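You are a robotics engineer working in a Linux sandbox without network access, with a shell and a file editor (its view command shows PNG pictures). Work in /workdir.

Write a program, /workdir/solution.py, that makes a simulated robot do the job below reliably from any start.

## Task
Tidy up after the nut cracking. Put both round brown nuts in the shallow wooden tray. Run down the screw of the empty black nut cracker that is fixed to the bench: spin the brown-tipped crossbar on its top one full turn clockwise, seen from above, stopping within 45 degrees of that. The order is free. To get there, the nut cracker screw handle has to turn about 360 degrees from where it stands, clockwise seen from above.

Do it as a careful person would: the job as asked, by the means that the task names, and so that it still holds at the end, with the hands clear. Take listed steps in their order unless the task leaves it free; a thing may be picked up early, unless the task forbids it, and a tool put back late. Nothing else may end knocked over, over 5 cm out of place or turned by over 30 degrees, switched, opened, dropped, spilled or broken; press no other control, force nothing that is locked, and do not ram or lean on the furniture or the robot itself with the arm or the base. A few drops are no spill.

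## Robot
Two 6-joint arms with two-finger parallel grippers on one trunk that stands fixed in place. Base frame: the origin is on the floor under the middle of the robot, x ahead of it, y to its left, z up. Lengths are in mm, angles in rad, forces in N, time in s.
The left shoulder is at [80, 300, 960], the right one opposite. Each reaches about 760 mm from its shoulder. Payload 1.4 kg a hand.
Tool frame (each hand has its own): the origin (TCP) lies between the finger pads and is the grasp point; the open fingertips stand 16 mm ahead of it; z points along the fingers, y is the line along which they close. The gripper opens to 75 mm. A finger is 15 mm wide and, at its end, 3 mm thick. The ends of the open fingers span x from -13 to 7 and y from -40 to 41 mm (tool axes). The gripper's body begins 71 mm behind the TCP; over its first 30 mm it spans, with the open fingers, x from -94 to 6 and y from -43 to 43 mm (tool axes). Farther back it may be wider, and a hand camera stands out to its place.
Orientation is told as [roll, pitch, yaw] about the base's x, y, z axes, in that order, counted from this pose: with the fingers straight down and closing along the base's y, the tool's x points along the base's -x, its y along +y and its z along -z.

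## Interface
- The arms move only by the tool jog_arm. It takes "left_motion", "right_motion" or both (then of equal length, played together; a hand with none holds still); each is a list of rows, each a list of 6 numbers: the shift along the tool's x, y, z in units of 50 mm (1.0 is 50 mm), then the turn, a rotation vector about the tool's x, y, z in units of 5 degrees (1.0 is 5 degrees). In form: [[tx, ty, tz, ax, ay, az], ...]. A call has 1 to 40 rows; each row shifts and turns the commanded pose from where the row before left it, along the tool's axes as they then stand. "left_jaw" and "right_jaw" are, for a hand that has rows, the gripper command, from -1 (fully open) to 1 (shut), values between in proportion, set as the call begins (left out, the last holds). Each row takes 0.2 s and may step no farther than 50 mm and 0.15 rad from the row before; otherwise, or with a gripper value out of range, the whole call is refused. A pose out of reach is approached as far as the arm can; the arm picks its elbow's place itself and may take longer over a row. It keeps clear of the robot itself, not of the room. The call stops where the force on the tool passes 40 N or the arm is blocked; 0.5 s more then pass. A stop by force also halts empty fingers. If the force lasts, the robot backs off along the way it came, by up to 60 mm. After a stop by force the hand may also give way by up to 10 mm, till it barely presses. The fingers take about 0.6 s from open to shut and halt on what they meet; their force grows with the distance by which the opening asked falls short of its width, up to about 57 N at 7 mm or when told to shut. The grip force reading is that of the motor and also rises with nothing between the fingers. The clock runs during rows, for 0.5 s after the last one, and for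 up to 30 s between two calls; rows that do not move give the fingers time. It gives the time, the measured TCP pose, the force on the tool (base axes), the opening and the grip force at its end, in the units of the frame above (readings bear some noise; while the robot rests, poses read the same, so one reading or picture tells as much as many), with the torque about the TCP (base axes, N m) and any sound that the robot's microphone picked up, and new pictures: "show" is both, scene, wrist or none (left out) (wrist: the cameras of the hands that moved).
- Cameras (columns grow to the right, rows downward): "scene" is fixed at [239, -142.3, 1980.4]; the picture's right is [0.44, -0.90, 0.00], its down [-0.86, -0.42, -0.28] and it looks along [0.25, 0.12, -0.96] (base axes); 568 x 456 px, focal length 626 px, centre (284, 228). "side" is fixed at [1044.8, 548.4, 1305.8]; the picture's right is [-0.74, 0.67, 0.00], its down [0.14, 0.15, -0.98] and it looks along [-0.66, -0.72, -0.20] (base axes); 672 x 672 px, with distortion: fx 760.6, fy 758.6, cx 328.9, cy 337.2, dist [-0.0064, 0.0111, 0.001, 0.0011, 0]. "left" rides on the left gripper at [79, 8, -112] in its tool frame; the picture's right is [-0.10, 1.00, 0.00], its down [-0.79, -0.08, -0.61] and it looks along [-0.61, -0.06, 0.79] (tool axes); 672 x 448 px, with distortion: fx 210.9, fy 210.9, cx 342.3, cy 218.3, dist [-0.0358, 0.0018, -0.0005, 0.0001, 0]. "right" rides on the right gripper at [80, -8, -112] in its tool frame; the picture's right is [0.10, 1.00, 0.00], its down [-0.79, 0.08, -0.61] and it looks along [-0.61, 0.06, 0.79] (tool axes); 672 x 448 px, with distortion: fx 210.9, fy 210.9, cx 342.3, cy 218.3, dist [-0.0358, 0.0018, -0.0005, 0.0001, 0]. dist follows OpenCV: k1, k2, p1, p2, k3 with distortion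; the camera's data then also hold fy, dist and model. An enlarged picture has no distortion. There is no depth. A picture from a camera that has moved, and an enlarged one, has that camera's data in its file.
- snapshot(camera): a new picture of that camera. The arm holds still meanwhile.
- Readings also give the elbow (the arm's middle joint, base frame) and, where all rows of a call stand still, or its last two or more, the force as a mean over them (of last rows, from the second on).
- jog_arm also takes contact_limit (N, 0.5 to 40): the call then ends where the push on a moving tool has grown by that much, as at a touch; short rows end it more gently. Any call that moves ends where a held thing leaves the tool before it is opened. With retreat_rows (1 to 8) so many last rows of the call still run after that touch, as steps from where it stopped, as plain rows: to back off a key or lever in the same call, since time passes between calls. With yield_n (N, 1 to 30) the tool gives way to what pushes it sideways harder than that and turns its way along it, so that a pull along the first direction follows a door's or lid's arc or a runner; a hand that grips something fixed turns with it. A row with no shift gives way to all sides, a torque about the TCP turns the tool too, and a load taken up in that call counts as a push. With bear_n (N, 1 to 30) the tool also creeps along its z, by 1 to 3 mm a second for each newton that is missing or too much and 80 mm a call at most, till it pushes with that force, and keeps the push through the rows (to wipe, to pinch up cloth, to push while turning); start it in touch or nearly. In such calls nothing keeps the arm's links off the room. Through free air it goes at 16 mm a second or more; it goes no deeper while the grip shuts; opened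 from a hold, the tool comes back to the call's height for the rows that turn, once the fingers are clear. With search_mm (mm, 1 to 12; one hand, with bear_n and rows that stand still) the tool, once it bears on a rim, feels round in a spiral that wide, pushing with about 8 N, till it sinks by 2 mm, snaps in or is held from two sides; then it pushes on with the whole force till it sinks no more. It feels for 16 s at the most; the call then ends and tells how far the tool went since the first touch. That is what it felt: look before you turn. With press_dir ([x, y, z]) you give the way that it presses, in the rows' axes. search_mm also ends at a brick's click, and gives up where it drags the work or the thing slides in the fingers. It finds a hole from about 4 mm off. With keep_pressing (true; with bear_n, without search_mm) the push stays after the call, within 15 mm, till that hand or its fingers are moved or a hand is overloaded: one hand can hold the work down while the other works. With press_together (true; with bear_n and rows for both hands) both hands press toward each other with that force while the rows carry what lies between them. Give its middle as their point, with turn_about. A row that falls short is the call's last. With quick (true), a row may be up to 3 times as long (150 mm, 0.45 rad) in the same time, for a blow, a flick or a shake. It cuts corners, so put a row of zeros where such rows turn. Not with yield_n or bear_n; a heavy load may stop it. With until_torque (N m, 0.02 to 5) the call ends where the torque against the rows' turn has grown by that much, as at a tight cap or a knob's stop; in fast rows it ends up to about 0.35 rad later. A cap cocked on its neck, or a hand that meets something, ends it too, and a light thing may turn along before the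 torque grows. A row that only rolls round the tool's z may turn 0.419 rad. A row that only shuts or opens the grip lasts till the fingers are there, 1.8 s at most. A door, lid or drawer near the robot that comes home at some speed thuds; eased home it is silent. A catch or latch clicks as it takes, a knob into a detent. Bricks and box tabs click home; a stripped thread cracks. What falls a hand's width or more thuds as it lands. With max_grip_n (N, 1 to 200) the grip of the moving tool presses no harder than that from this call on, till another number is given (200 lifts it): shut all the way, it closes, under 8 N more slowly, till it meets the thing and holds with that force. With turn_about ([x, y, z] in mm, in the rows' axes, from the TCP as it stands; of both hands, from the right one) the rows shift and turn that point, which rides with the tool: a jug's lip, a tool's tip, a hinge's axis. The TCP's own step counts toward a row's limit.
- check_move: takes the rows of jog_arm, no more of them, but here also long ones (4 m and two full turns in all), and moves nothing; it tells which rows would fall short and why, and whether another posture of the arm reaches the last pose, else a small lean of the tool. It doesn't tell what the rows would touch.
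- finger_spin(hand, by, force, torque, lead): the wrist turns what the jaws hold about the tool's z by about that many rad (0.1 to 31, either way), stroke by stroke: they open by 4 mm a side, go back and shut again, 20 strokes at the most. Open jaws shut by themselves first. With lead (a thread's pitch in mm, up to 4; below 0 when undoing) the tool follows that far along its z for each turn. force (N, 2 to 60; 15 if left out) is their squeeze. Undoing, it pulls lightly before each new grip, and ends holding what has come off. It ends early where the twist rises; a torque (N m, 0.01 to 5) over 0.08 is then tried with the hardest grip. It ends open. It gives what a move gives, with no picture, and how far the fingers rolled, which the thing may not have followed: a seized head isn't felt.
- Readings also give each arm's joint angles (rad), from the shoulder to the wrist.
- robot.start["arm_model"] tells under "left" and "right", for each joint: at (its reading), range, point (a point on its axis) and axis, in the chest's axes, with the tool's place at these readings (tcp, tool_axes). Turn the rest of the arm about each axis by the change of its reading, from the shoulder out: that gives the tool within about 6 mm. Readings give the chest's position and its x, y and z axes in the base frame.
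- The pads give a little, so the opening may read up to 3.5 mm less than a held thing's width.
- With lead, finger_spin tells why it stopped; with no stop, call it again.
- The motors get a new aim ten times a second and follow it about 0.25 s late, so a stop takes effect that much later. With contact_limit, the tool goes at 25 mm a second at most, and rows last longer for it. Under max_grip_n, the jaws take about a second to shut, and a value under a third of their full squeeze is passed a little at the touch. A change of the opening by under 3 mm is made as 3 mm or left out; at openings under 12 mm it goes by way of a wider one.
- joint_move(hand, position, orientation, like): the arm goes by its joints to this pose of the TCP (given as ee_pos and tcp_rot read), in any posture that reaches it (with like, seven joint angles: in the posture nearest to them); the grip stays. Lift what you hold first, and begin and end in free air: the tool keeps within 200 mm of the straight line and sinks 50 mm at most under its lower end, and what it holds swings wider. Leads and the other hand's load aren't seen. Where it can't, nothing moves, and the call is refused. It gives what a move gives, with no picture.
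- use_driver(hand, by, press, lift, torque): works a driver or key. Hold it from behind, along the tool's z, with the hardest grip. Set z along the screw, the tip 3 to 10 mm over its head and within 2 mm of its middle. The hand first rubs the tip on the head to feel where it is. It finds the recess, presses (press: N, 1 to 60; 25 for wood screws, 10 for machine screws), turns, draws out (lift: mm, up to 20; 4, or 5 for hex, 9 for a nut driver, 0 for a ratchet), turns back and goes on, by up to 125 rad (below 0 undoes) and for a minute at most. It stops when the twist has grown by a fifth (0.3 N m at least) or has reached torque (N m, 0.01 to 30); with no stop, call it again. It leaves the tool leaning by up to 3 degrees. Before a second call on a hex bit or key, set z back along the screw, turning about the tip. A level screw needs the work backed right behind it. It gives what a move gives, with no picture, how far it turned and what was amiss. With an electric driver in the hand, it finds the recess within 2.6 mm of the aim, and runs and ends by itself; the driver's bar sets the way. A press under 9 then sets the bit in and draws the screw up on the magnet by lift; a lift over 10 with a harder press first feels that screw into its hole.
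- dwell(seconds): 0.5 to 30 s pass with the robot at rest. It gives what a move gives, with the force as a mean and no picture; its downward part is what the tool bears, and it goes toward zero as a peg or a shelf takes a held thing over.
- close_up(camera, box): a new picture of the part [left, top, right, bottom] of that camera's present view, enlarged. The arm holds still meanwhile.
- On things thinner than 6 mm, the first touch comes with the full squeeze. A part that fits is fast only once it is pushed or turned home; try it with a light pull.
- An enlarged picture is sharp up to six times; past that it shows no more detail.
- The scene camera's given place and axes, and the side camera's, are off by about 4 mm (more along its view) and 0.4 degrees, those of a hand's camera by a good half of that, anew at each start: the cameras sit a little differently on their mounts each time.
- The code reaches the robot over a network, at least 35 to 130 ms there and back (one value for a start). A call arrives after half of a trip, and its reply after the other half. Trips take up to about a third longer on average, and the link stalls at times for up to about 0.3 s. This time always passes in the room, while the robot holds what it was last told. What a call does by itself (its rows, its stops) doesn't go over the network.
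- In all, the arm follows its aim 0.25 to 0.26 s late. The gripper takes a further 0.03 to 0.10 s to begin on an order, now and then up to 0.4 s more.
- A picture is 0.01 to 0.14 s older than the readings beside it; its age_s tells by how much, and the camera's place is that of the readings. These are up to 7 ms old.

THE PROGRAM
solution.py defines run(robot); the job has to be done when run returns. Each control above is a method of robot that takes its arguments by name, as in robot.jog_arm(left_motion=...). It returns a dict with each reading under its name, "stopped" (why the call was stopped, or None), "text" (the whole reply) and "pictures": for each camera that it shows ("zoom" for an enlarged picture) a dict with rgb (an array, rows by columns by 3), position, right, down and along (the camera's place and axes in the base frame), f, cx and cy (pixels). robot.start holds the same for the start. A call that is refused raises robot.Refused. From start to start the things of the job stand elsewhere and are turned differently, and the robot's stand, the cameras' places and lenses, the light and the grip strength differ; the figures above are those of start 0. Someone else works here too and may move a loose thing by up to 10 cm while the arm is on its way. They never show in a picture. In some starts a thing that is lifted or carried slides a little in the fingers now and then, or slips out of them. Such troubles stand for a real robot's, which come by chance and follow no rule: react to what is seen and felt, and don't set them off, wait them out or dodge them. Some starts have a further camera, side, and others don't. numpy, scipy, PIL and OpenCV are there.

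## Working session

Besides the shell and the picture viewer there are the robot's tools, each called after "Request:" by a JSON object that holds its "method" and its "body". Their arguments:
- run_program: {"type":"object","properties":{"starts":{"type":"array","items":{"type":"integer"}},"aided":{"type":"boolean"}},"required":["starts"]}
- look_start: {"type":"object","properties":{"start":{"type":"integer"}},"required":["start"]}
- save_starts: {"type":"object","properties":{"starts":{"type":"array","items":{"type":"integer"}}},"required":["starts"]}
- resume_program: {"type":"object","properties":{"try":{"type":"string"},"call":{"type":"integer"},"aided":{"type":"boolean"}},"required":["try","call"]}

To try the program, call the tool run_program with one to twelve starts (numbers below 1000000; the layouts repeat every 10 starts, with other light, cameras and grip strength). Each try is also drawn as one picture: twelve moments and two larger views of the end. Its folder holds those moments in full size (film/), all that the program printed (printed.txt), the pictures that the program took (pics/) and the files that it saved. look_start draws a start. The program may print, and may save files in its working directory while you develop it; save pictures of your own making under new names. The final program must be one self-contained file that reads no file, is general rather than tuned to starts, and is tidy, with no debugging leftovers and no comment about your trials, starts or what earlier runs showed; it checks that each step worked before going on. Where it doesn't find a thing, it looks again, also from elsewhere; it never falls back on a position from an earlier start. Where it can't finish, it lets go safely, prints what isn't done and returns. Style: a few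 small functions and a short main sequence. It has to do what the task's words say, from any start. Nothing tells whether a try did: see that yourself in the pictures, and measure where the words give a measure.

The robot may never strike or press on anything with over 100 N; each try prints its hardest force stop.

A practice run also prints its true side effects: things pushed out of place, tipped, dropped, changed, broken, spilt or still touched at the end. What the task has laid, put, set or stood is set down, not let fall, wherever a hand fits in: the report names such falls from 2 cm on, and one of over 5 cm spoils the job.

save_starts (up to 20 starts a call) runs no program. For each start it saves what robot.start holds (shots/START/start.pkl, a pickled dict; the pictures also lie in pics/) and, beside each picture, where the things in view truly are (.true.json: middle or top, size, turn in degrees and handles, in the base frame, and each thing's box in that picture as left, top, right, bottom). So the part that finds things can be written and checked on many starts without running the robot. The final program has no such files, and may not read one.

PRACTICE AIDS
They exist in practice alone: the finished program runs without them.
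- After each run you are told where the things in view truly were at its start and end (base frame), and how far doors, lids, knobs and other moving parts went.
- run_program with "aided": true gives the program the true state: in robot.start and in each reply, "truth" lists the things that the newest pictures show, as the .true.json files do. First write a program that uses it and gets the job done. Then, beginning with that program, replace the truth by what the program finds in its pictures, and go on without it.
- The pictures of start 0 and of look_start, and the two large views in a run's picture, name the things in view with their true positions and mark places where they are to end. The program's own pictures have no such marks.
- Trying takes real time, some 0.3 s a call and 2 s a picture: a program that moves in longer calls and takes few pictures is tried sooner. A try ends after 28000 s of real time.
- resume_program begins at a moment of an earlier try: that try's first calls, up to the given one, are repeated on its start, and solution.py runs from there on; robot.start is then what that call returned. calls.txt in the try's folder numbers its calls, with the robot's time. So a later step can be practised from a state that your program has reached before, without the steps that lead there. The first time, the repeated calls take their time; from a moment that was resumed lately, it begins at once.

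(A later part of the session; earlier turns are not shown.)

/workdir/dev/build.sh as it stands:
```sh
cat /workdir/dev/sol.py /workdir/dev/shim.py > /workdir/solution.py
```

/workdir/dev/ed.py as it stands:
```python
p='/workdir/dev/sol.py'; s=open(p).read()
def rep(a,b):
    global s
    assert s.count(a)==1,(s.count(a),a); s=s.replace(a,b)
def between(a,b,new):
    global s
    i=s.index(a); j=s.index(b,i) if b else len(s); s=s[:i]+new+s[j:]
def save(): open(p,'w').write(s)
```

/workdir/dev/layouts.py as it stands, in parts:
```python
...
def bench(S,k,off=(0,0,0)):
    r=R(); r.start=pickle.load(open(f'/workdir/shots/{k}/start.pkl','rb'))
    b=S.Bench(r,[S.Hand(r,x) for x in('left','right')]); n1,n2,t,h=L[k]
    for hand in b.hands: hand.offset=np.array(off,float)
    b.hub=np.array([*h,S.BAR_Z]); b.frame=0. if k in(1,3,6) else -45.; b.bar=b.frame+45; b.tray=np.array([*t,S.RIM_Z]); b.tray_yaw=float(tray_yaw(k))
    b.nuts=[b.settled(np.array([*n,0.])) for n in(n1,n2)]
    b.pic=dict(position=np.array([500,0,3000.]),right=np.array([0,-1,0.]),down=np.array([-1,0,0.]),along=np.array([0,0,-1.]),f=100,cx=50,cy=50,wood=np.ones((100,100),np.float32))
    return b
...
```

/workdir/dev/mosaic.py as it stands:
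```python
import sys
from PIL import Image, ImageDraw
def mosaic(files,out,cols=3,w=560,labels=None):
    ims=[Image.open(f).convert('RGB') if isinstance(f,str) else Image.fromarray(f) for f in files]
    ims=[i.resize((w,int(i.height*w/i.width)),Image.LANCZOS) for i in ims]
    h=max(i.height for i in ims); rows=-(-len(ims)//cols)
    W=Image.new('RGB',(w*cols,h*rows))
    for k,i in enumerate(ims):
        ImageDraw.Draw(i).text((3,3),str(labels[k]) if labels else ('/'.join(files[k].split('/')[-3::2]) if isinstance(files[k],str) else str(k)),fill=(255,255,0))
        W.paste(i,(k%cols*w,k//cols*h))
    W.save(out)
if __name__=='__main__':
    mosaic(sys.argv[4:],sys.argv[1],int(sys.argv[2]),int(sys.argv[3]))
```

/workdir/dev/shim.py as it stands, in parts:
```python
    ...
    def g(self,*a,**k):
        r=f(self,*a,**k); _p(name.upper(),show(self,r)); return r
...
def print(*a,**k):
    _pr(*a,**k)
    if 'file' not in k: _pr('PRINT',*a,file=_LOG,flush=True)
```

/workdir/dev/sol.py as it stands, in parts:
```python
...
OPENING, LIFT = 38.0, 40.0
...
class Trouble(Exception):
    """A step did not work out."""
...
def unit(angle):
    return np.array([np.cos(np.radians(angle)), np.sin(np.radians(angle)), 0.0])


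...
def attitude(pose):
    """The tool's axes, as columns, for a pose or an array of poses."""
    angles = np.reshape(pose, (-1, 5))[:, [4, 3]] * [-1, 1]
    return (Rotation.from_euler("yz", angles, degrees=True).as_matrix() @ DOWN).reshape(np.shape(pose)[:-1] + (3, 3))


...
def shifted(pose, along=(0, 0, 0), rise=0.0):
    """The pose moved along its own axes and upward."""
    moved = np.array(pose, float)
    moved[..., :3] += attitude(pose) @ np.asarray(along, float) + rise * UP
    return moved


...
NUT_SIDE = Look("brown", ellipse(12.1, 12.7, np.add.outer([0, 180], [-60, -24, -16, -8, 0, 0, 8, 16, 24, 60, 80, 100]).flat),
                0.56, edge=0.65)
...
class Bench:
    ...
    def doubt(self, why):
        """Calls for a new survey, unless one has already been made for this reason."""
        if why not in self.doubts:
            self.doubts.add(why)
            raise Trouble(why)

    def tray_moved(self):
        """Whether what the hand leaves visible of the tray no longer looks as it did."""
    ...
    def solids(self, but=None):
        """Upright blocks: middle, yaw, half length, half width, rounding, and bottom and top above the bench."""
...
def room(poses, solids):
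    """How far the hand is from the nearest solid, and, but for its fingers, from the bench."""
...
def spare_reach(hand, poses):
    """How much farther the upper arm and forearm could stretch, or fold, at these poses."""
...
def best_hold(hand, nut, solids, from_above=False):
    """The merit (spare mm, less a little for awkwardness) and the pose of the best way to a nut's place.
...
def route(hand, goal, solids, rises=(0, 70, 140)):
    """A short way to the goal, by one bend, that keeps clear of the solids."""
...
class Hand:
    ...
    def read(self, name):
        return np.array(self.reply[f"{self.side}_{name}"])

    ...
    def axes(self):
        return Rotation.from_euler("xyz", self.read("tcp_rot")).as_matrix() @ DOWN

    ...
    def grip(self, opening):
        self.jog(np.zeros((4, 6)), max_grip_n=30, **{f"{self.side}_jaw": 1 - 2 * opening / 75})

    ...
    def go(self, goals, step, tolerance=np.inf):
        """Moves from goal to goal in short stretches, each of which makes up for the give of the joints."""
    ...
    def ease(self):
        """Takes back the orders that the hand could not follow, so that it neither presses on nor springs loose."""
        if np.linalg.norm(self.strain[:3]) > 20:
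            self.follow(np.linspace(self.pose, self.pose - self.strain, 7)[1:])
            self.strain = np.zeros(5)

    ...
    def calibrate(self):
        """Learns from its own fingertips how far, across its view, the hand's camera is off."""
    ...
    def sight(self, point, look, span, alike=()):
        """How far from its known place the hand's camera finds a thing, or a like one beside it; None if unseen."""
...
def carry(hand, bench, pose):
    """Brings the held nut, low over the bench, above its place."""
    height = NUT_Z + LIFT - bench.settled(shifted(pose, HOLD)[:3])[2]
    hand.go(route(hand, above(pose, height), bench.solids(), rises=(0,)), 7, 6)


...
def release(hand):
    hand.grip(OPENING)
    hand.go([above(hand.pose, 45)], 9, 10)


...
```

View /workdir/runs/016_start147/film.png

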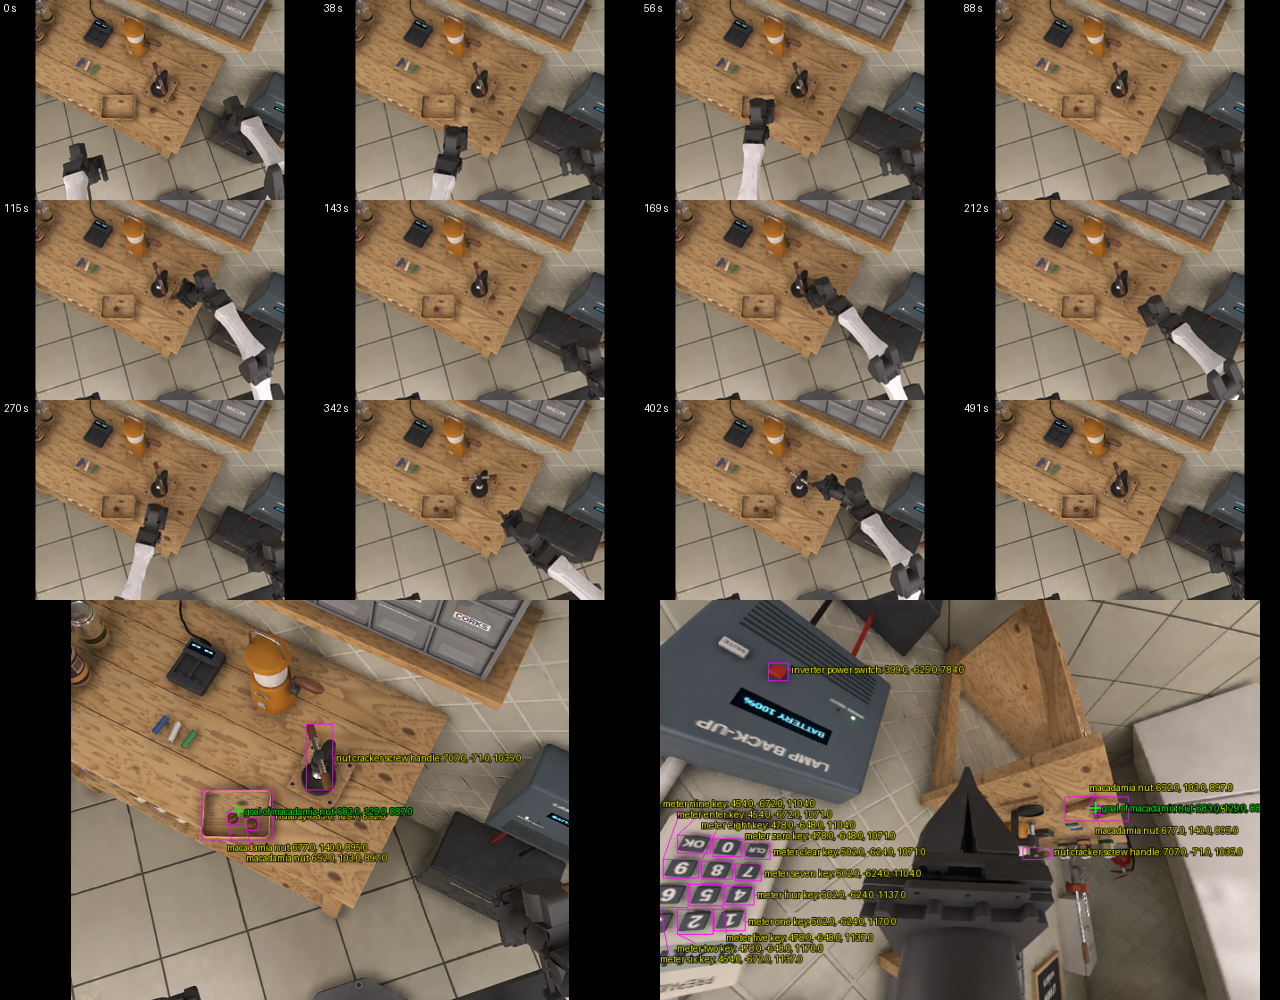

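```bash
cd /workdir; cat > dev/grips.py <<'E'
import glob,re,sys
import numpy as np
for f in sorted(sum([glob.glob(f'/workdir/runs/{r}_start*/log.txt') for r in sys.argv[1:]],[]),key=lambda f:(int(f.split('start')[1].split('/')[0])%10,f)):
    L=open(f).read().split('\n'); out=[]; last=None; goal=None
    for l in L:
        m=re.match(r'\s+go .*\[([^\]]*)\] \(3, 4.5\)',l)
        if m: goal=np.array(m.group(1).split(),float)
        m=re.match(r'\s+\d+ (.) n\d+ \[([^\]]*)\] (\[[^\]]*\])? ?w([\d.]+) g(\d+)',l)
        if m:
            p=np.array(m.group(2).split(),float); w=float(m.group(4))
            if goal is not None and m.group(3) is None:
                out.append(f'{m.group(1)}({goal[0]:.0f},{goal[1]:.0f}) dz{(last-goal)[2]:+.0f} w{w}'); goal=None
            last=p
        if 'PRINT Trying' in l: out.append('<'+l.split('(',1)[1][:28]+'>'); goal=None
    print(f.split('/')[3],' | '.join(out))
E
python dev/grips.py 013 014 015 016 | cut -c1-260 | grep -v start21
```

```text
013_start110 l(471,-115) dz+2 w24.4 | r(510,-216) dz+2 w24.8
015_start10 l(481,-111) dz+0 w24.2 | r(518,-212) dz+1 w24.8 | <injected slip).> | r(493,-99) dz+5 w24.2
016_start140 l(469,-114) dz+0 w24.3 | r(507,-215) dz+1 w24.9
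013_start111 l(590,-102) dz+2 w24.3 | r(635,-10) dz+4 w24.9 | l(606,23) dz+2 w24.6
014_start121 <the fingers do not get round> | <the fingers do not get round> | <the fingers do not get round> | r(570,-106) dz+1 w24.7 | l(593,42) dz+3 w24.5 | <the left hand is held up).> | r(614,-6) dz+4 w24.4 | l(588,23) dz+2 w24.1
016_start141 r(580,-108) dz+1 w24.6 | l(553,-0) dz+1 w24.4 | l(625,-11) dz+2 w24.6
016_start151 r(588,-106) dz+2 w24.6 | l(560,3) dz+3 w24.6 | l(632,-8) dz+4 w24.6
013_start112 l(444,-116) dz+3 w24.8 | l(417,-205) dz+2 w25.0
015_start12 r(439,-117) dz+1 w24.7 | <the tray is not where it was> | l(441,-111) dz+3 w24.7 | <the tray is not where it was> | l(413,-201) dz+3 w25.1
016_start142 l(457,-102) dz+4 w24.8 | l(431,-191) dz+4 w24.8
013_start113 l(357,294) dz+1 w24.6 | l(424,256) dz+4 w24.2
015_start63 l(360,277) dz+2 w24.8 | l(428,238) dz+0 w24.0 | <injected slip).> | l(383,385) dz+2 w25.2
016_start143 l(436,258) dz+3 w24.2 | l(368,296) dz+3 w24.6
016_start153 l(353,291) dz+2 w24.7 | l(421,252) dz+2 w24.3
013_start114 l(457,-14) dz+2 w24.8 | l(462,-180) dz+3 w24.8
014_start124 l(468,-187) dz+2 w24.8 | l(463,-20) dz+1 w24.8
015_start24 l(457,-19) dz+2 w24.8 | <injected slip).> | l(440,3) dz+1 w25.0 | r(462,-191) dz+2 w24.6 | l(493,-32) dz+2 w25.0
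015_start44 l(462,-28) dz+2 w24.8 | r(478,-185) dz+2 w24.7 | <the nut may have been moved)> | l(509,-32) dz+3 w25.0
016_start144 l(467,-15) dz+2 w24.7 | r(471,-186) dz+1 w24.7 | l(505,-26) dz+0 w24.7
013_start115 r(572,-141) dz+0 w24.0 | r(513,-73) dz+2 w24.9
016_start145 r(544,-138) dz+2 w24.0 | r(485,-71) dz+2 w24.8
014_start126 l(600,4) dz+4 w24.4 | r(567,-150) dz+4 w24.1 | l(610,-3) dz+3 w24.4
016_start146 l(594,1) dz+4 w24.5 | r(561,-153) dz+3 w24.1 | l(555,-43) dz+2 w24.3
013_start117 l(616,-16) dz+2 w24.3 | r(644,-126) dz+118 w39.0 | r(642,-111) dz+4 w22.1 | l(598,-33) dz+2 w24.6
014_start127 l(626,-11) dz+2 w24.0 | r(655,-122) dz+4 w24.8 | l(648,12) dz+3 w24.0
016_start147 l(609,-8) dz+0 w24.2 | <the nut is at the end of the> | <the fingers do not get round> | r(636,-117) dz+6 w18.5 | <the right hand was stopped: > | r(538,-158) dz+2 w24.5 | l(564,-11) dz+0 w25.0
014_start128 l(486,-30) dz+2 w24.8 | l(471,-166) dz+2 w24.1
014_start138 l(484,-32) dz+0 w24.6 | l(470,-168) dz+4 w23.8
016_start148 l(482,-38) dz+2 w24.7 | l(468,-174) dz-0 w23.9
013_start119 r(453,-136) dz+2 w24.4
014_start129 r(459,-141) dz+3 w24.8 | l(497,-102) dz+3 w24.6
014_start139 r(453,-139) dz+2 w24.8 | <the fingers do not get round> | l(495,-100) dz+4 w24.5
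015_start19 <the nut may have been moved)> | r(454,-139) dz+0 w24.7 | l(496,-99) dz+1 w24.7
015_start39 r(458,-130) dz+2 w24.8 | <the tray is not where it was> | r(457,-130) dz+2 w24.8 | <the tray is not where it was> | l(500,-90) dz+0 w24.5
016_start149 r(445,-139) dz+2 w24.8 | l(482,-102) dz+3 w24.2
```

```bash
cd /workdir; sed -n 70,103p runs/016_start147/log.txt | cut -c1-170; ls runs/016_start147/sight*; python dev/mosaic.py /tmp/m.png 4 320 runs/016_start147/sight{07,09,10,11,13,14,15}.jpg runs/016_start147/sight02.jpg
```

```text
   88 r n4 [ 288.9 -300.  1019.     0.    30.4]  w38.9 g0 F [ 0. -0. -1.]   
  go [ 447.8 -226.2  984.7   23.9   35.7] [ 606.8 -152.4  950.4   47.7   41. ] (20, 6)
   90 r n6 [ 391.5 -252.3  996.6   15.4   33.6] [-3.4 -1.5  0.5 -0.5 -0.3] w38.9 g0 F [-2. -0. -1.]   
   92 r n6 [ 500.4 -201.6  975.5   31.4   37.7] [-0.4  0.   2.3 -0.4  0.2] w38.9 g0 F [-6. -1. -3.]   
   94 r n6 [ 610.  -150.3  956.2   47.9   41.7] [3.2 2.1 5.8 0.2 0.7] w38.9 g0 F [-0.  0.  0.]   
   95 r n2 [ 607.7 -151.3  952.8   47.9   41.1] [ 0.1  0.6  1.   0.2 -0.1] w38.9 g0 F [1. 0. 2.]   
 TIPS 0.51 [-2.3 -4.3  3.3]
CALIBRATE [0. 0. 0.]
 corr 0.98 n 17322
TRAY_MOVED False
 SIGHT7 0.73 [11.9  2.8  0.3] dist 215
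SIGHT (True, array([11.9,  2.8,  0.3]))
PRINT Trying again: putting both nuts in the tray (the nut is at the end of the arm's reach).
  go [ 442.9 -227.1  986.3   24.    35.5] [ 290.  -300.1 1020.     0.    30. ] (20,)
   97 r n6 [ 494.  -199.6  968.    33.4   36.4] [ 0.1  3.2 -7.   1.5 -1. ] w38.9 g0 F [6. 1. 2.]   
   99 r n6 [ 394.7 -249.4 1000.9   15.8   34.6] [ 2.8  2.   3.4 -0.2  0.9] w38.9 g0 F [3. 1. 1.]   
   101 r n6 [ 289.8 -299.3 1020.1    0.1   30.2] [-0.2  0.8  0.1  0.1  0.2] w38.9 g0 F [1. 1. 0.]   
 FIT tray_match 0.92 [673.5 127.8 905. ] 72.0
SURVEY (array([ 700.,  -69., 1034.]), 0.0, 314.0, array([673.5, 127.8, 905. ]), 72.0, [array([667.1, 142.5, 896. ]), array([ 640.8, -114.3,  891.5])])
   109 r n4 [ 289.4 -299.5 1019.8    0.1   30.1]  w38.9 g0 F [2. 0. 1.]   
  go [ 446.9 -227.   983.7   23.9   37. ] [ 604.3 -154.4  947.6   47.7   44. ] (20, 6)
   111 r n6 [ 387.7 -256.   991.    14.7   33.5] [-6.7 -4.9 -4.7 -1.3 -1.3] w38.9 g0 F [-3. -0. -2.]   
   113 r n6 [ 500.3 -203.7  974.8   31.9   39.6] [ 1.  -0.9  3.2  0.   0.2] w38.9 g0 F [-2. -0. -1.]   
   115 r n6 [ 608.2 -152.4  953.6   47.7   44.8] [ 3.9  2.   6.  -0.   0.8] w38.9 g0 F [-12.  -3.  -3.]   
   116 r n2 [ 605.7 -153.4  952.    47.8   44.3] [0.4 0.5 2.9 0.1 0.1] w38.9 g0 F [-1. -0.  1.]   
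 TIPS 0.73 [-2.9 -4.3  2.5]
CALIBRATE [-0.9 -0.4 -0.5]
 corr 0.98 n 17187
TRAY_MOVED False
 SIGHT9 0.73 [-0.3 -0.3 -0.9] dist 206
SIGHT (True, array([11.6,  2.5, -0.7]))
  go  [ 625.3 -131.3  915.2   47.7   44. ] (5, 3)
   118 r n5 [ 610.9 -144.2  931.2   48.3   43.6] [-4.8 -2.  -2.9  0.5 -0.5] w38.9 g0 F [-4. -2.  1.]   
   119 r n5 [ 629.  -129.8  918.8   47.7   44.8] [ 3.7  1.5  3.5 -0.   0.8] w38.9 g0 F [1. 0. 1.]   
runs/016_start147/sight02.jpg
runs/016_start147/sight03.jpg
runs/016_start147/sight04.jpg
runs/016_start147/sight05.jpg
runs/016_start147/sight07.jpg
runs/016_start147/sight09.jpg
runs/016_start147/sight10.jpg
runs/016_start147/sight11.jpg
runs/016_start147/sight13.jpg
runs/016_start147/sight14.jpg
runs/016_start147/sight15.jpg
runs/016_start147/sight17.jpg
runs/016_start147/sight18.jpg
runs/016_start147/sight19.jpg
runs/016_start147/sight20.jpg
runs/016_start147/sight22.jpg
runs/016_start147/sight23.jpg
runs/016_start147/sight24.jpg
runs/016_start147/sight25.jpg
runs/016_start147/sight27.jpg
runs/016_start147/sight28.jpg
runs/016_start147/sight29.jpg
runs/016_start147/sight30.jpg
runs/016_start147/sight31.jpg
```

View /tmp/m.png

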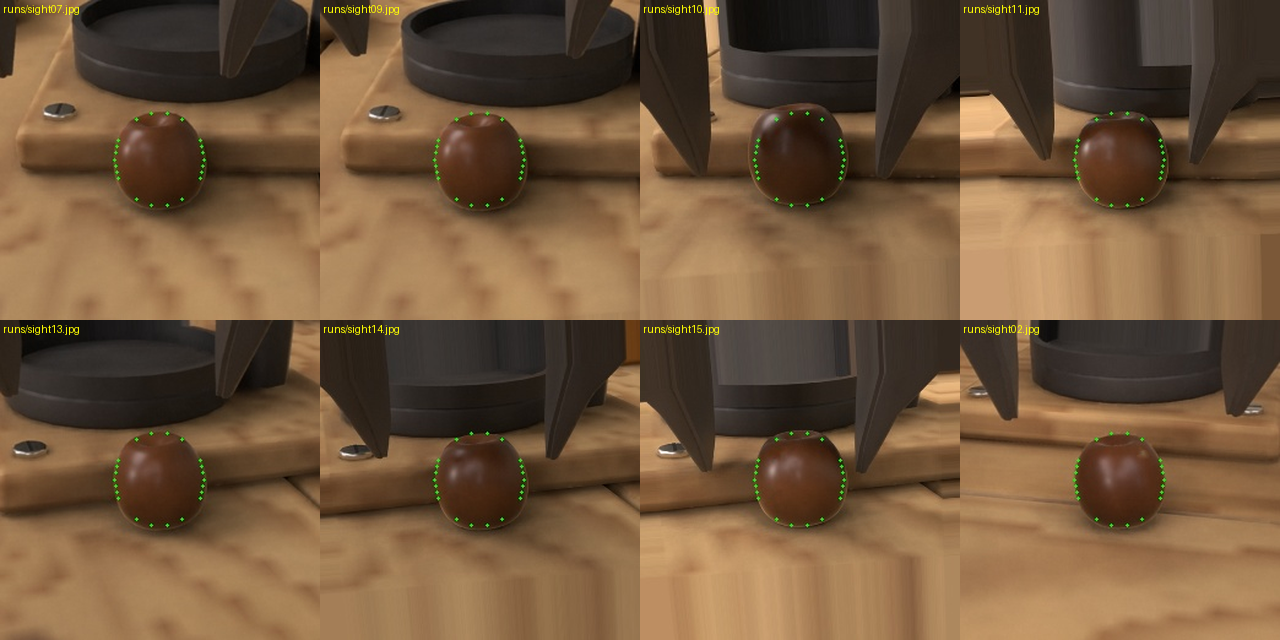

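```bash
cd /workdir; cat > dev/cals.py <<'E'
import glob,re,sys
import numpy as np
np.set_printoptions(suppress=True,precision=1,linewidth=220)
pairs=[]; S2=[]
for f in sorted(sum([glob.glob(f'/workdir/runs/{r}_start*/log.txt') for r in sys.argv[1:]],[])):
    C={'l':[],'r':[]}; side=None; sc=None; k=0
    for l in open(f):
        m=re.match(r'\s+\d+ (.) n\d+',l)
        if m: side=m.group(1)
        m=re.match(r' TIPS ([\d.]+)',l)
        if m: sc=float(m.group(1)); k=0
        m=re.match(r'CALIBRATE \[(.*)\]',l)
        if m: C[side].append((sc,np.array(m.group(1).split(),float)))
        m=re.match(r' SIGHT\d+ ([\d.]+) \[(.*)\]',l)
        if m:
            k+=1
            if k in(2,3): S2.append((k,float(m.group(1)),np.linalg.norm(np.array(m.group(2).split(),float)),f.split('/')[3]))
    for s,c in C.items():
        if len(c)>1:
            b=max(c,key=lambda x:x[0])
            pairs+=[(x[0],b[0],np.linalg.norm(x[1]-b[1]),f.split('/')[3]+s) for x in c if x is not b and x[0]>0.6]
        elif c: pairs.append((c[0][0],c[0][0],-1,f.split('/')[3]+s))
P=np.array([p[:3] for p in pairs])
for lo,hi in((0,.6),(.6,.7),(.7,.8),(.8,.85),(.85,.9),(.9,1.1)):
    m=(P[:,0]>lo)&(P[:,0]<=hi); d=P[m&(P[:,2]>=0),2]; print(lo,hi,m.sum(),np.sort(d))
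print([ (p[0],p[1],round(p[2],1),p[3]) for p in pairs if p[2]>2.5])
for k in(2,3):
  for lo,hi in((0,.56),(.56,.62),(.62,.66),(.66,.7),(.7,.75),(.75,1)):
    d=np.sort([x[2] for x in S2 if x[0]==k and lo<x[1]<=hi]); print('sight',k,lo,hi,len(d),np.median(d).round(1) if len(d) else '',d[-6:])
E
python dev/cals.py 013 014 015 016
```

```text
0 0.6 5 []
0.6 0.7 24 [0.1 0.4 1.  1.4 1.4 1.5 1.6 1.6 1.9 2.1 2.8 2.8 4.  4.4 6.2]
0.7 0.8 15 [0.  0.5 0.7 0.8 0.9 1.5 1.5 1.7 2.  2.3]
0.8 0.85 5 [0.  0.4 1.1 1.2]
0.85 0.9 2 []
0.9 1.1 0 []
[(0.61, 0.63, np.float64(4.0), '015_start10r'), (0.67, 0.89, np.float64(2.8), '015_start63l'), (0.68, 0.74, np.float64(4.4), '016_start141l'), (0.7, 0.71, np.float64(2.8), '016_start143l'), (0.61, 0.83, np.float64(6.2), '016_start147r')]
sight 2 0 0.56 1 13.0 [13.]
sight 2 0.56 0.62 2 8.0 [ 3.6 12.4]
sight 2 0.62 0.66 1 3.0 [3.]
sight 2 0.66 0.7 2 6.1 [ 1.7 10.6]
sight 2 0.7 0.75 6 3.1 [ 1.6  2.3  2.4  3.8  7.  10.6]
sight 2 0.75 1 84 3.3 [ 7.6  7.6  8.6 10.5 10.8 12.6]
sight 3 0 0.56 0  []
sight 3 0.56 0.62 3 4.9 [3.4 4.9 8.9]
sight 3 0.62 0.66 0  []
sight 3 0.66 0.7 1 0.5 [0.5]
sight 3 0.7 0.75 3 4.5 [2.1 4.5 7.2]
sight 3 0.75 1 89 3.0 [ 7.3  9.6 12.9 13.6 14.7 14.8]
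```

```bash
cd /workdir; cat > dev/sights.py <<'E'
import glob,re,sys
import numpy as np
np.set_printoptions(suppress=True,precision=0,linewidth=220)
for f in sorted(sum([glob.glob(f'/workdir/runs/{r}_start*/log.txt') for r in sys.argv[1:]],[])):
    seq=[]; pose=None; on=False
    for l in open(f):
        m=re.match(r'\s+\d+ (.) n\d+ \[([^\]]*)\] (\[[^\]]*\])? ?w([\d.]+)',l)
        if m:
            pose=np.array(m.group(2).split(),float)
            if on and m.group(3) is None:
                on=False
                if max(np.linalg.norm(x[1]) for x in seq[1:] or [(0,[0])])>6.5: print(f.split('/')[3],pose[:2],' | '.join(f'{s:.2f} {d}' for s,d in seq),'w',m.group(4))
        if l.startswith(' TIPS'): seq=[]; on=True
        m=re.match(r' SIGHT\d+ ([\d.]+) \[(.*)\]',l)
        if m and on:
            d=np.array(m.group(2).split(),float); h=np.radians(pose[3]); t=np.radians(pose[4]+37)
            ray=np.array([np.cos(h)*np.sin(t),np.sin(h)*np.sin(t),-np.cos(t)]); side=np.array([-np.sin(h),np.cos(h),0]); 
            seq.append((float(m.group(1)),np.array([d@ray,d@side,d@np.cross(ray,side)])))
E
python dev/sights.py 013 014 015 016
```

```text
013_start111 [635. -10.] 0.68 [-5.  6. -1.] | 0.71 [ 5. -4. -1.] | 0.74 [-4. -2.  0.] w 24.9
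013_start113 [443. 254.] 0.72 [ 0. -3. -7.] | 0.69 [10.  1. -2.] | 0.78 [-7. -0.  1.] w 24.2
013_start117 [613. -14.] 0.80 [ 4. -1.  8.] | 0.78 [ 5.  1. -3.] | 0.81 [-7.  2.  1.] w 24.3
013_start117 [ 202. -468.] 0.59 [10.  3.  5.] | 0.51 [12.  1. -5.] | 0.58 [-4. -2.  1.] w 39.0
013_start119 [ 454. -136.] 0.74 [30. 35.  7.] | 0.75 [10.  0. -2.] | 0.80 [ 3. -3.  0.] w 24.4
014_start121 [306. 280.] 0.88 [10. -4. 14.] | 0.87 [ 1. -2. -2.] | 0.90 [13. -1.  3.] w 37.0
014_start121 [307. 278.] 0.87 [13. -4. 14.] | 0.88 [-2. -2. -1.] | 0.91 [15. -0.  2.] w 37.0
014_start121 [ 288. -300.] 0.88 [10. -4. 14.] | 0.88 [ 1. -2. -1.] | 0.93 [13.  0.  1.] w 37.0
014_start121 [ 301. -304.] 0.86 [ 12. -12.  15.] | 0.84 [ 9. -2.  5.] | 0.77 [-2.  1. -3.] w 37.7
014_start121 [614.  -5.] 0.85 [13.  3.  1.] | 0.85 [ 7. -5. -1.] | 0.89 [0. 0. 2.] w 24.4
014_start129 [ 462. -138.] 0.83 [30. 32.  8.] | 0.77 [10. -0. -2.] | 0.85 [ 2. -1. -0.] w 24.8
014_start138 [ 470. -170.] 0.89 [ -2. -10.  11.] | 0.91 [-2.  1. -2.] | 0.91 [14.  1. -4.] w 23.8
014_start139 [304. 302.] 0.87 [10.  3. -5.] | 0.86 [7. 3. 0.] | 0.84 [-4.  2.  0.] w 37.1
015_start12 [ 413. -203.] 0.88 [-3. -3. -3.] | 0.84 [7. 1. 0.] | 0.88 [-3.  2.  2.] w 25.1
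015_start39 [ 462. -129.] 0.84 [29. 29.  6.] | 0.83 [12. -1. -3.] | 0.83 [-1. -1.  2.] w 24.8
015_start63 [382. 385.] 0.82 [ 1. -5. -4.] | 0.76 [ 2. -1. -1.] | 0.73 [-7.  1.  2.] w 25.2
016_start142 [ 430. -192.] 0.89 [-2. -2. -7.] | 0.88 [7. 3. 0.] | 0.89 [-4.  2.  2.] w 24.8
016_start147 [ 290. -300.] 0.73 [-0.  0. -1.] | 0.60 [12.  1. -2.] | 0.60 [-9.  1.  0.] w 38.9
016_start147 [ 539. -157.] 0.78 [ 0. -4. -8.] | 0.76 [ 3. -3. -1.] | 0.78 [-10.  -0.   0.] w 24.5
```

```bash
cd /workdir; grep -n "SIGHT[0-9]" runs/014_start121/log.txt | head -4; grep -n "SIGHT[0-9]" runs/014_start138/log.txt | head -8;  grep -n "SIGHT[0-9]" runs/016_start147/log.txt | sed -n 12,14p; python dev/mosaic.py /tmp/m.png 4 320 runs/014_start121/sight{02,03,04}.jpg runs/016_start147/sight18.jpg runs/014_start138/sight{07,08,09}.jpg runs/016_start147/sight19.jpg; sed -n 17,52p runs/014_start121/log.txt | cut -c1-150
```

```text
27: SIGHT2 0.88 [  6.6 -10.4  13.2] dist 214
32: SIGHT3 0.87 [-0.4 -2.4 -1.9] dist 168
37: SIGHT4 0.90 [10.  -9.1  1.6] dist 161
65: SIGHT6 0.87 [  8.6 -11.7  13. ] dist 216
26: SIGHT2 0.91 [-6.5 -8.7  9.7] dist 204
31: SIGHT3 0.90 [ 0.9  1.9 -1.4] dist 164
35: SIGHT4 0.90 [ 2.9  2.1 -1.9] dist 146
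62: SIGHT5 0.88 [ 4.  -6.2  2.4] dist 168
84: SIGHT7 0.89 [-7.3 -6.6 11.5] dist 201
89: SIGHT8 0.91 [-0.9  2.  -1.4] dist 163
93: SIGHT9 0.91 [ 9.8 -9.  -6.5] dist 159
123: SIGHT10 0.84 [-5.3 11.8  1. ] dist 153
194: SIGHT17 0.78 [-0.9 -4.6 -8. ] dist 210
200: SIGHT18 0.76 [ 3.7 -2.5 -2.3] dist 168
205: SIGHT19 0.78 [-8.7 -2.7  3. ] dist 137
   33 l n4 [ 289.8  300.4 1020.4    0.4   30.4]  w37.0 g0 F [ 1. -0.  1.]   
  go [409.7 115.9 982.5 -18.9  38.7] [529.6 -68.6 944.7 -38.1  47. ] (20, 6)
   35 l n6 [345.  209.5 999.3  -9.6  34.2] [-4.8  1.3 -2.2 -0.3 -0.4] w37.0 g0 F [-1.  2.  0.]   
   37 l n6 [410.6 116.7 982.3 -18.4  38.5] [ 0.9  0.8 -0.2  0.5 -0.2] w37.0 g0 F [-4.  3. -2.]   
   39 l n6 [471.6  25.2 967.1 -28.2  43.1] [1.9 1.5 3.5 0.3 0.2] w37.0 g0 F [-1.  0. -0.]   
   41 l n6 [530.2 -70.  948.6 -38.1  47.9] [ 0.6 -1.4  3.9  0.   0.9] w37.0 g0 F [-9.  6. -2.]   
 TIPS 0.81 [-1.9  0.5 -1.2]
CALIBRATE [ 1.3 -0.9  0.7]
 corr 0.96 n 15553
TRAY_MOVED False
 SIGHT2 0.88 [  6.6 -10.4  13.2] dist 214
SIGHT (True, array([  6.6, -10.4,  13.2]))
  go  [555.5 -88.9 914.  -38.1  47. ] (5, 3)
   42 l n5 [540.4 -74.6 925.2 -38.3  47.5] [ 0.8 -0.3  0.5 -0.1  0. ] w37.0 g0 F [-7.  6. -2.]   
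   44 l n5 [555.4 -90.4 914.  -38.6  47.3] [-0.1 -1.4  0.  -0.5  0.3] w37.0 g0 F [-8.  7. -3.]   
 SIGHT3 0.87 [-0.4 -2.4 -1.9] dist 168
SIGHT (True, array([  6.2, -12.8,  11.3]))
  go  [ 569.9 -100.2  901.   -38.1   47. ] (5, 3)
   46 l n5 [ 574.4 -103.5  929.1  -38.4   50.8] [ 4.5 -3.3 28.1 -0.2  3.8] w36.9 g0 F [-5.  5.  4.]   
   47 l n2 [568.1 -98.7 902.1 -38.4  46.9] [-2.9  2.3 -5.9 -0.2 -1.1] w37.0 g0 F [-7.  6.  0.]   REACH
 SIGHT4 0.90 [10.  -9.1  1.6] dist 161
SIGHT (True, array([ 16.3, -21.9,  12.9]))
  go  [ 569.9 -100.2  901.   -38.1   47. ] (5, 3)
   48 l n4 [559.  -90.4 904.5 -38.4  47.5] [-10.8   9.8   3.6  -0.2   0.5] w37.0 g0 F [-4.  5.  0.]   REACH
  go  [ 569.9 -100.2  897.   -38.1   47. ] (3, 4.5)
   49 l n6 [558.7 -90.5 902.1 -38.4  47.3] [-11.1   9.7   5.2  -0.2   0.3] w37.0 g0 F [-4.  4.  2.]   REACH
PRINT Trying again: putting both nuts in the tray (the fingers do not get round the nut).
EASE [ 20.4 -18.5 -31.    0.9  -3.5]
   50 l n6 [537.2 -72.5 915.7 -38.8  48.8] [ -1.1  -0.5 -17.4   0.5  -2. ] w37.0 g0 F [12. -9.  2.]   
  go  [528.4 -65.5 955.6 -38.8  48.8] (10, 12)
   52 l n5 [529.3 -65.8 952.8 -38.8  49.1] [ 0.9 -0.4 -2.8 -0.   0.3] w37.0 g0 F [ 10. -10.   2.]   
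  go [409.7 117.2 986.4 -19.4  39.6] [ 290.1  300.2 1020.     0.    30. ] (20,)
   54 l n6 [466.3  23.3 972.  -30.2  44.2] [-3.2 -2.4  2.4 -1.  -0.1] w37.0 g0 F [-2.  1. -0.]   
   56 l n6 [411.2 115.8 989.2 -19.3  40.1] [ 1.5 -1.4  2.8  0.1  0.6] w37.0 g0 F [ 6. -4.  2.]   
   58 l n6 [ 348.5  209.2 1005.2   -9.4   35.1] [-1.4  0.5  2.   0.3  0.3] w37.0 g0 F [ 3. -4.  0.]   
   60 l n6 [ 290.2  301.  1020.9    0.4   30.1] [0.1 0.8 0.9 0.4 0.1] w37.0 g0 F [ 3. -1.  3.]   
```

View /tmp/m.png

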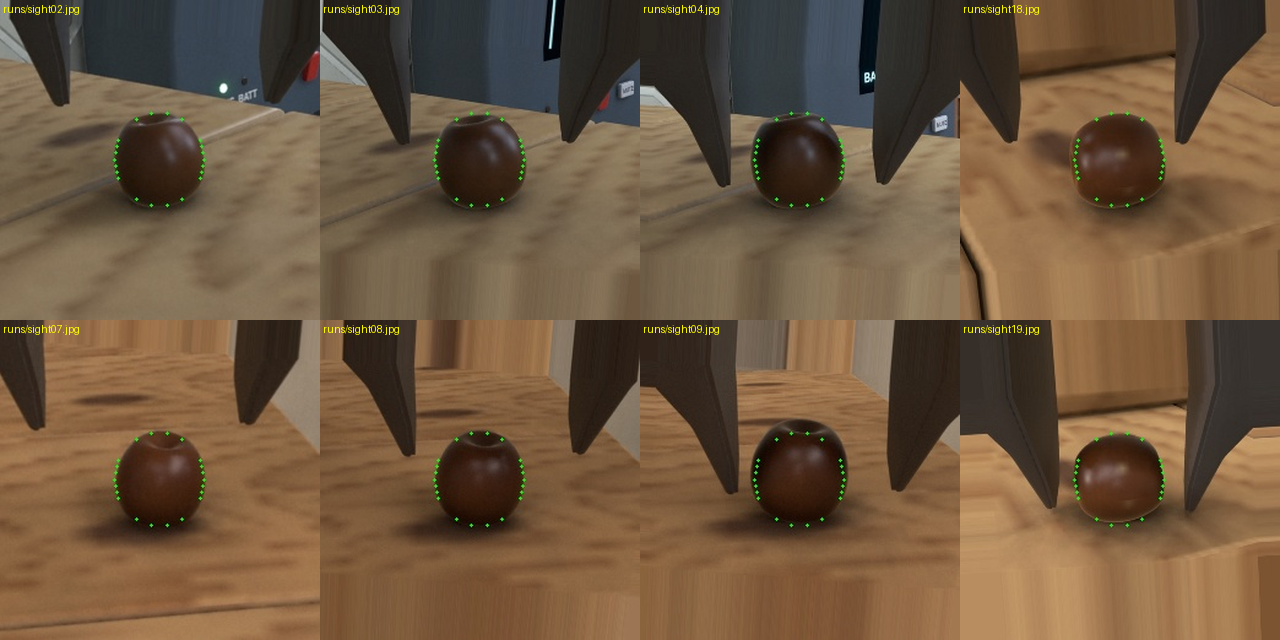

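```bash
cd /workdir/dev; python - <<'E'
from ed import rep, between, save
rep('''from itertools import product
''','''from itertools import product
from statistics import median_low
''')
rep('''HOLD = np.array([0.0, 0.0, 8.0])         # tool frame: a held nut's middle,
FINGERTIP = np.array([0.0, 0.0, 14.0])   # the point that pushes the crossbar
TIP_CORNER = np.array([7.0, 0.0, 16.0])  # and the fingers' ends as the hand's camera sees them
''','''HOLD = np.array([0.0, 0.0, 8.0])          # tool frame: a held nut's middle,
FINGERTIP = np.array([0.0, 0.0, 14.0])    # the point that pushes the crossbar,
TIP_CORNER = np.array([7.0, 0.0, 16.0])   # the fingers' ends as the hand's camera sees them
SIGHTLINE = np.array([-0.5, 0.0, 0.866])  # and the way that camera looks at a nut before the fingers
''')
rep('''        self.offset, self.camera_error, self.strain = np.zeros(3), np.zeros(3), np.zeros(5)
''','''        self.offset, self.strain = np.zeros(3), np.zeros(5)
        self.camera_error, self.camera_score = np.zeros(3), 0.0
''')
rep('''        """Learns from its own fingertips how far, across its view, the hand's camera is off."""''',
    '''        """Learns from the clearest view of its own fingertips how far, across its view, the hand's camera is off."""''')
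rep('''        if score > look.enough:
            self.camera_error = self.axes.T @ (found - tips - ray * ((found - tips) @ ray))
''','''        if score > max(look.enough, self.camera_score):
            self.camera_error, self.camera_score = self.axes.T @ (found - tips - ray * ((found - tips) @ ray)), score
''')
between('def pick(hand','def carry(','''def close_in(hand, bench, nut, pose):
    """Brings the open fingers round a nut by three looks; as its size tells the distance poorly, the middle one counts."""
    ray, near, distances = attitude(pose) @ SIGHTLINE, shifted(pose, (0, 0, -3), rise=2), []
    for span, goal in ((32, shifted(pose, (0, 0, -25))), (12, near), (8, near)):
        miss = hand.sight(nut, NUT_SIDE, span, bench.nuts)
        if miss is None:
            raise Trouble("the nut is not where it was seen")
        if np.linalg.norm(miss[:2]) > 20:
            bench.doubt("the nut may have been moved")
        distances.append((hand.offset + miss) @ ray)
        hand.offset += miss + (median_low(distances) - distances[-1]) * ray
        if spare_reach(hand, pose) < 4:
            bench.doubt("the nut is at the end of the arm's reach")
        if np.linalg.norm((hand.pose - goal)[:3]) > 3:
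            hand.go([goal], 5, 3)
    if hand.go([pose], 3, 4.5) > 8:
        raise Trouble("the fingers do not get round the nut")
    hand.offset[2] += hand.pose[2] - pose[2]


def pick(hand, bench, nut, pose):
    """Grips a nut and lifts it; one that is caught only by its edge is drawn clear of what is beside it and let go."""
    hand.tried.append(pose)
    hand.grip(OPENING)
    hand.calibrate()
    hand.go(route(hand, shifted(pose, (0, 0, -70)), bench.solids()), 20, 6)
    hand.calibrate()
    if bench.tray_moved():
        bench.doubt("the tray is not where it was seen")
    close_in(hand, bench, nut, pose)
    hand.grip(0)
    if not 21 < hand.read("gripper_width") < 30:
        hand.ease()
        back = np.clip(22 - room(pose, bench.solids(but=nut)), 0, 20)
        hand.go([shifted(hand.pose, -back * hand.axes.T @ unit(pose[3]), rise=2)], 4)
        release(hand)
        raise Trouble("the nut was not gripped well")
    hand.took_at, hand.tried = pose, []
    bench.nuts = [other for other in bench.nuts if other is not nut]
    hand.go([shifted(pose, (0, 0, -LIFT / np.cos(np.radians(pose[4]))))], 6, 8)


''')
save()
E
python - <<'E'
import sys; sys.path.insert(0,'/workdir/dev')
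import sol as S, layouts as Ly, numpy as np
for k in (7,1,2,9):
    b=Ly.bench(S,k)
    for h in b.hands:
        for n in b.nuts:
            m,p=S.best_hold(h,n,b.solids(but=n)); 
            if m>-4: print(k,h.side,n,round(m,1),p,'room',S.room(p,b.solids(but=n)).round(1))
E
```

```text
7 left [624. -13. 892.] 13.6 [619. -10. 897. -29.  47.] room 14.1
7 right [624. -13. 892.] 10.4 [618. -14. 897.   7.  47.] room 11.5
7 right [ 650. -117.  892.] 1.3 [ 646. -121.  898.   47.   41.] room 2.3
1 left [631.  -9. 892.] 4.3 [625.  -9. 897.   2.  50.] room 6.1
1 left [ 585. -105.  892.] 5.5 [ 580. -101.  897.  -38.   50.] room 6.1
1 right [631.  -9. 892.] 4.6 [625.  -9. 897.  -3.  50.] room 6.1
1 right [ 585. -105.  892.] 18.0 [ 580. -107.  898.   20.   37.] room 40.2
2 left [ 448. -114.  892.] 18.0 [ 445. -110.  898.  -47.   37.] room 40.2
2 left [ 421. -203.  892.] 17.7 [ 418. -198.  897.  -54.   44.] room 22.0
2 right [ 448. -114.  892.] 18.0 [ 444. -116.  898.   26.   37.] room 40.2
2 right [ 421. -203.  892.] 18.0 [ 416. -204.  898.   15.   37.] room 40.2
9 left [ 499. -102.  892.] 5.4 [494. -99. 897. -32.  47.] room 6.2
9 left [ 461. -137.  892.] 15.0 [ 455. -136.  897.   -7.   44.] room 16.5
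9 right [ 499. -102.  892.] 3.5 [493. -99. 897. -26.  50.] room 5.6
9 right [ 461. -137.  892.] 15.7 [ 455. -137.  897.    2.   44.] room 16.6
```

```bash
cd /workdir/dev; python - <<'E'
from ed import rep, between, save
rep('''        return 18 < self.read("gripper_width") < 30''','''        return 10 < self.read("gripper_width") < 30''')
rep('''        back = np.clip(22 - room(pose, bench.solids(but=nut)), 0, 20)
        hand.go([shifted(hand.pose, -back * hand.axes.T @ unit(pose[3]), rise=2)], 4)
''','''        if hand.holding and room(pose, bench.solids(but=nut)) < 10:
            hand.go([shifted(hand.pose, hand.axes.T @ unit(pose[3] + 180) * 20, rise=2)], 4)
''')
save()
E
sh build.sh; sed -n '/^def pick/,/^def let_go/p' sol.py
```

```text
def pick(hand, bench, nut, pose):
    """Grips a nut and lifts it; one that is caught only by its edge is drawn clear of what is beside it and let go."""
    hand.tried.append(pose)
    hand.grip(OPENING)
    hand.calibrate()
    hand.go(route(hand, shifted(pose, (0, 0, -70)), bench.solids()), 20, 6)
    hand.calibrate()
    if bench.tray_moved():
        bench.doubt("the tray is not where it was seen")
    close_in(hand, bench, nut, pose)
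    hand.grip(0)
    if not 21 < hand.read("gripper_width") < 30:
        hand.ease()
        if hand.holding and room(pose, bench.solids(but=nut)) < 10:
            hand.go([shifted(hand.pose, hand.axes.T @ unit(pose[3] + 180) * 20, rise=2)], 4)
        release(hand)
        raise Trouble("the nut was not gripped well")
    hand.took_at, hand.tried = pose, []
    bench.nuts = [other for other in bench.nuts if other is not nut]
    hand.go([shifted(pose, (0, 0, -LIFT / np.cos(np.radians(pose[4]))))], 6, 8)


def carry(hand, bench, pose):
    """Brings the held nut, low over the bench, above its place."""
    height = NUT_Z + LIFT - bench.settled(shifted(pose, HOLD)[:3])[2]
    hand.go(route(hand, above(pose, height), bench.solids(), rises=(0,)), 7, 6)


def lower(hand, pose):
    """Whether the held nut comes down to its place."""
    arrived = hand.go([shifted(pose, rise=-2)], 4, 5) < 14
    hand.ease()
    return arrived


def release(hand):
    hand.grip(OPENING)
    hand.go([above(hand.pose, 45)], 9, 10)


def put(hand, bench):
    """Sets the held nut down and looks whether it lies there."""
    _, pose = best_drop_off(hand, bench, bench.solids())
    if hand.holding:
        carry(hand, bench, pose)
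    if not hand.holding:
        raise Trouble("the nut slipped out")
    if bench.tray_moved():
        bench.doubt("the tray is not where it was seen")
    if not lower(hand, pose):
        hand.go([above(pose, LIFT)], 5, 8)
        raise Trouble("something is in the nut's way")
    release(hand)
    place = bench.settled(shifted(pose, HOLD)[:3])
    miss = hand.sight(place, NUT_SIDE, 12)
    bench.nuts.append(place)
    bench.doubts.clear()
    if miss is not None and bench.in_tray(place + miss):
        bench.placed.append(bench.settled(place + miss))


def let_go(bench):
```

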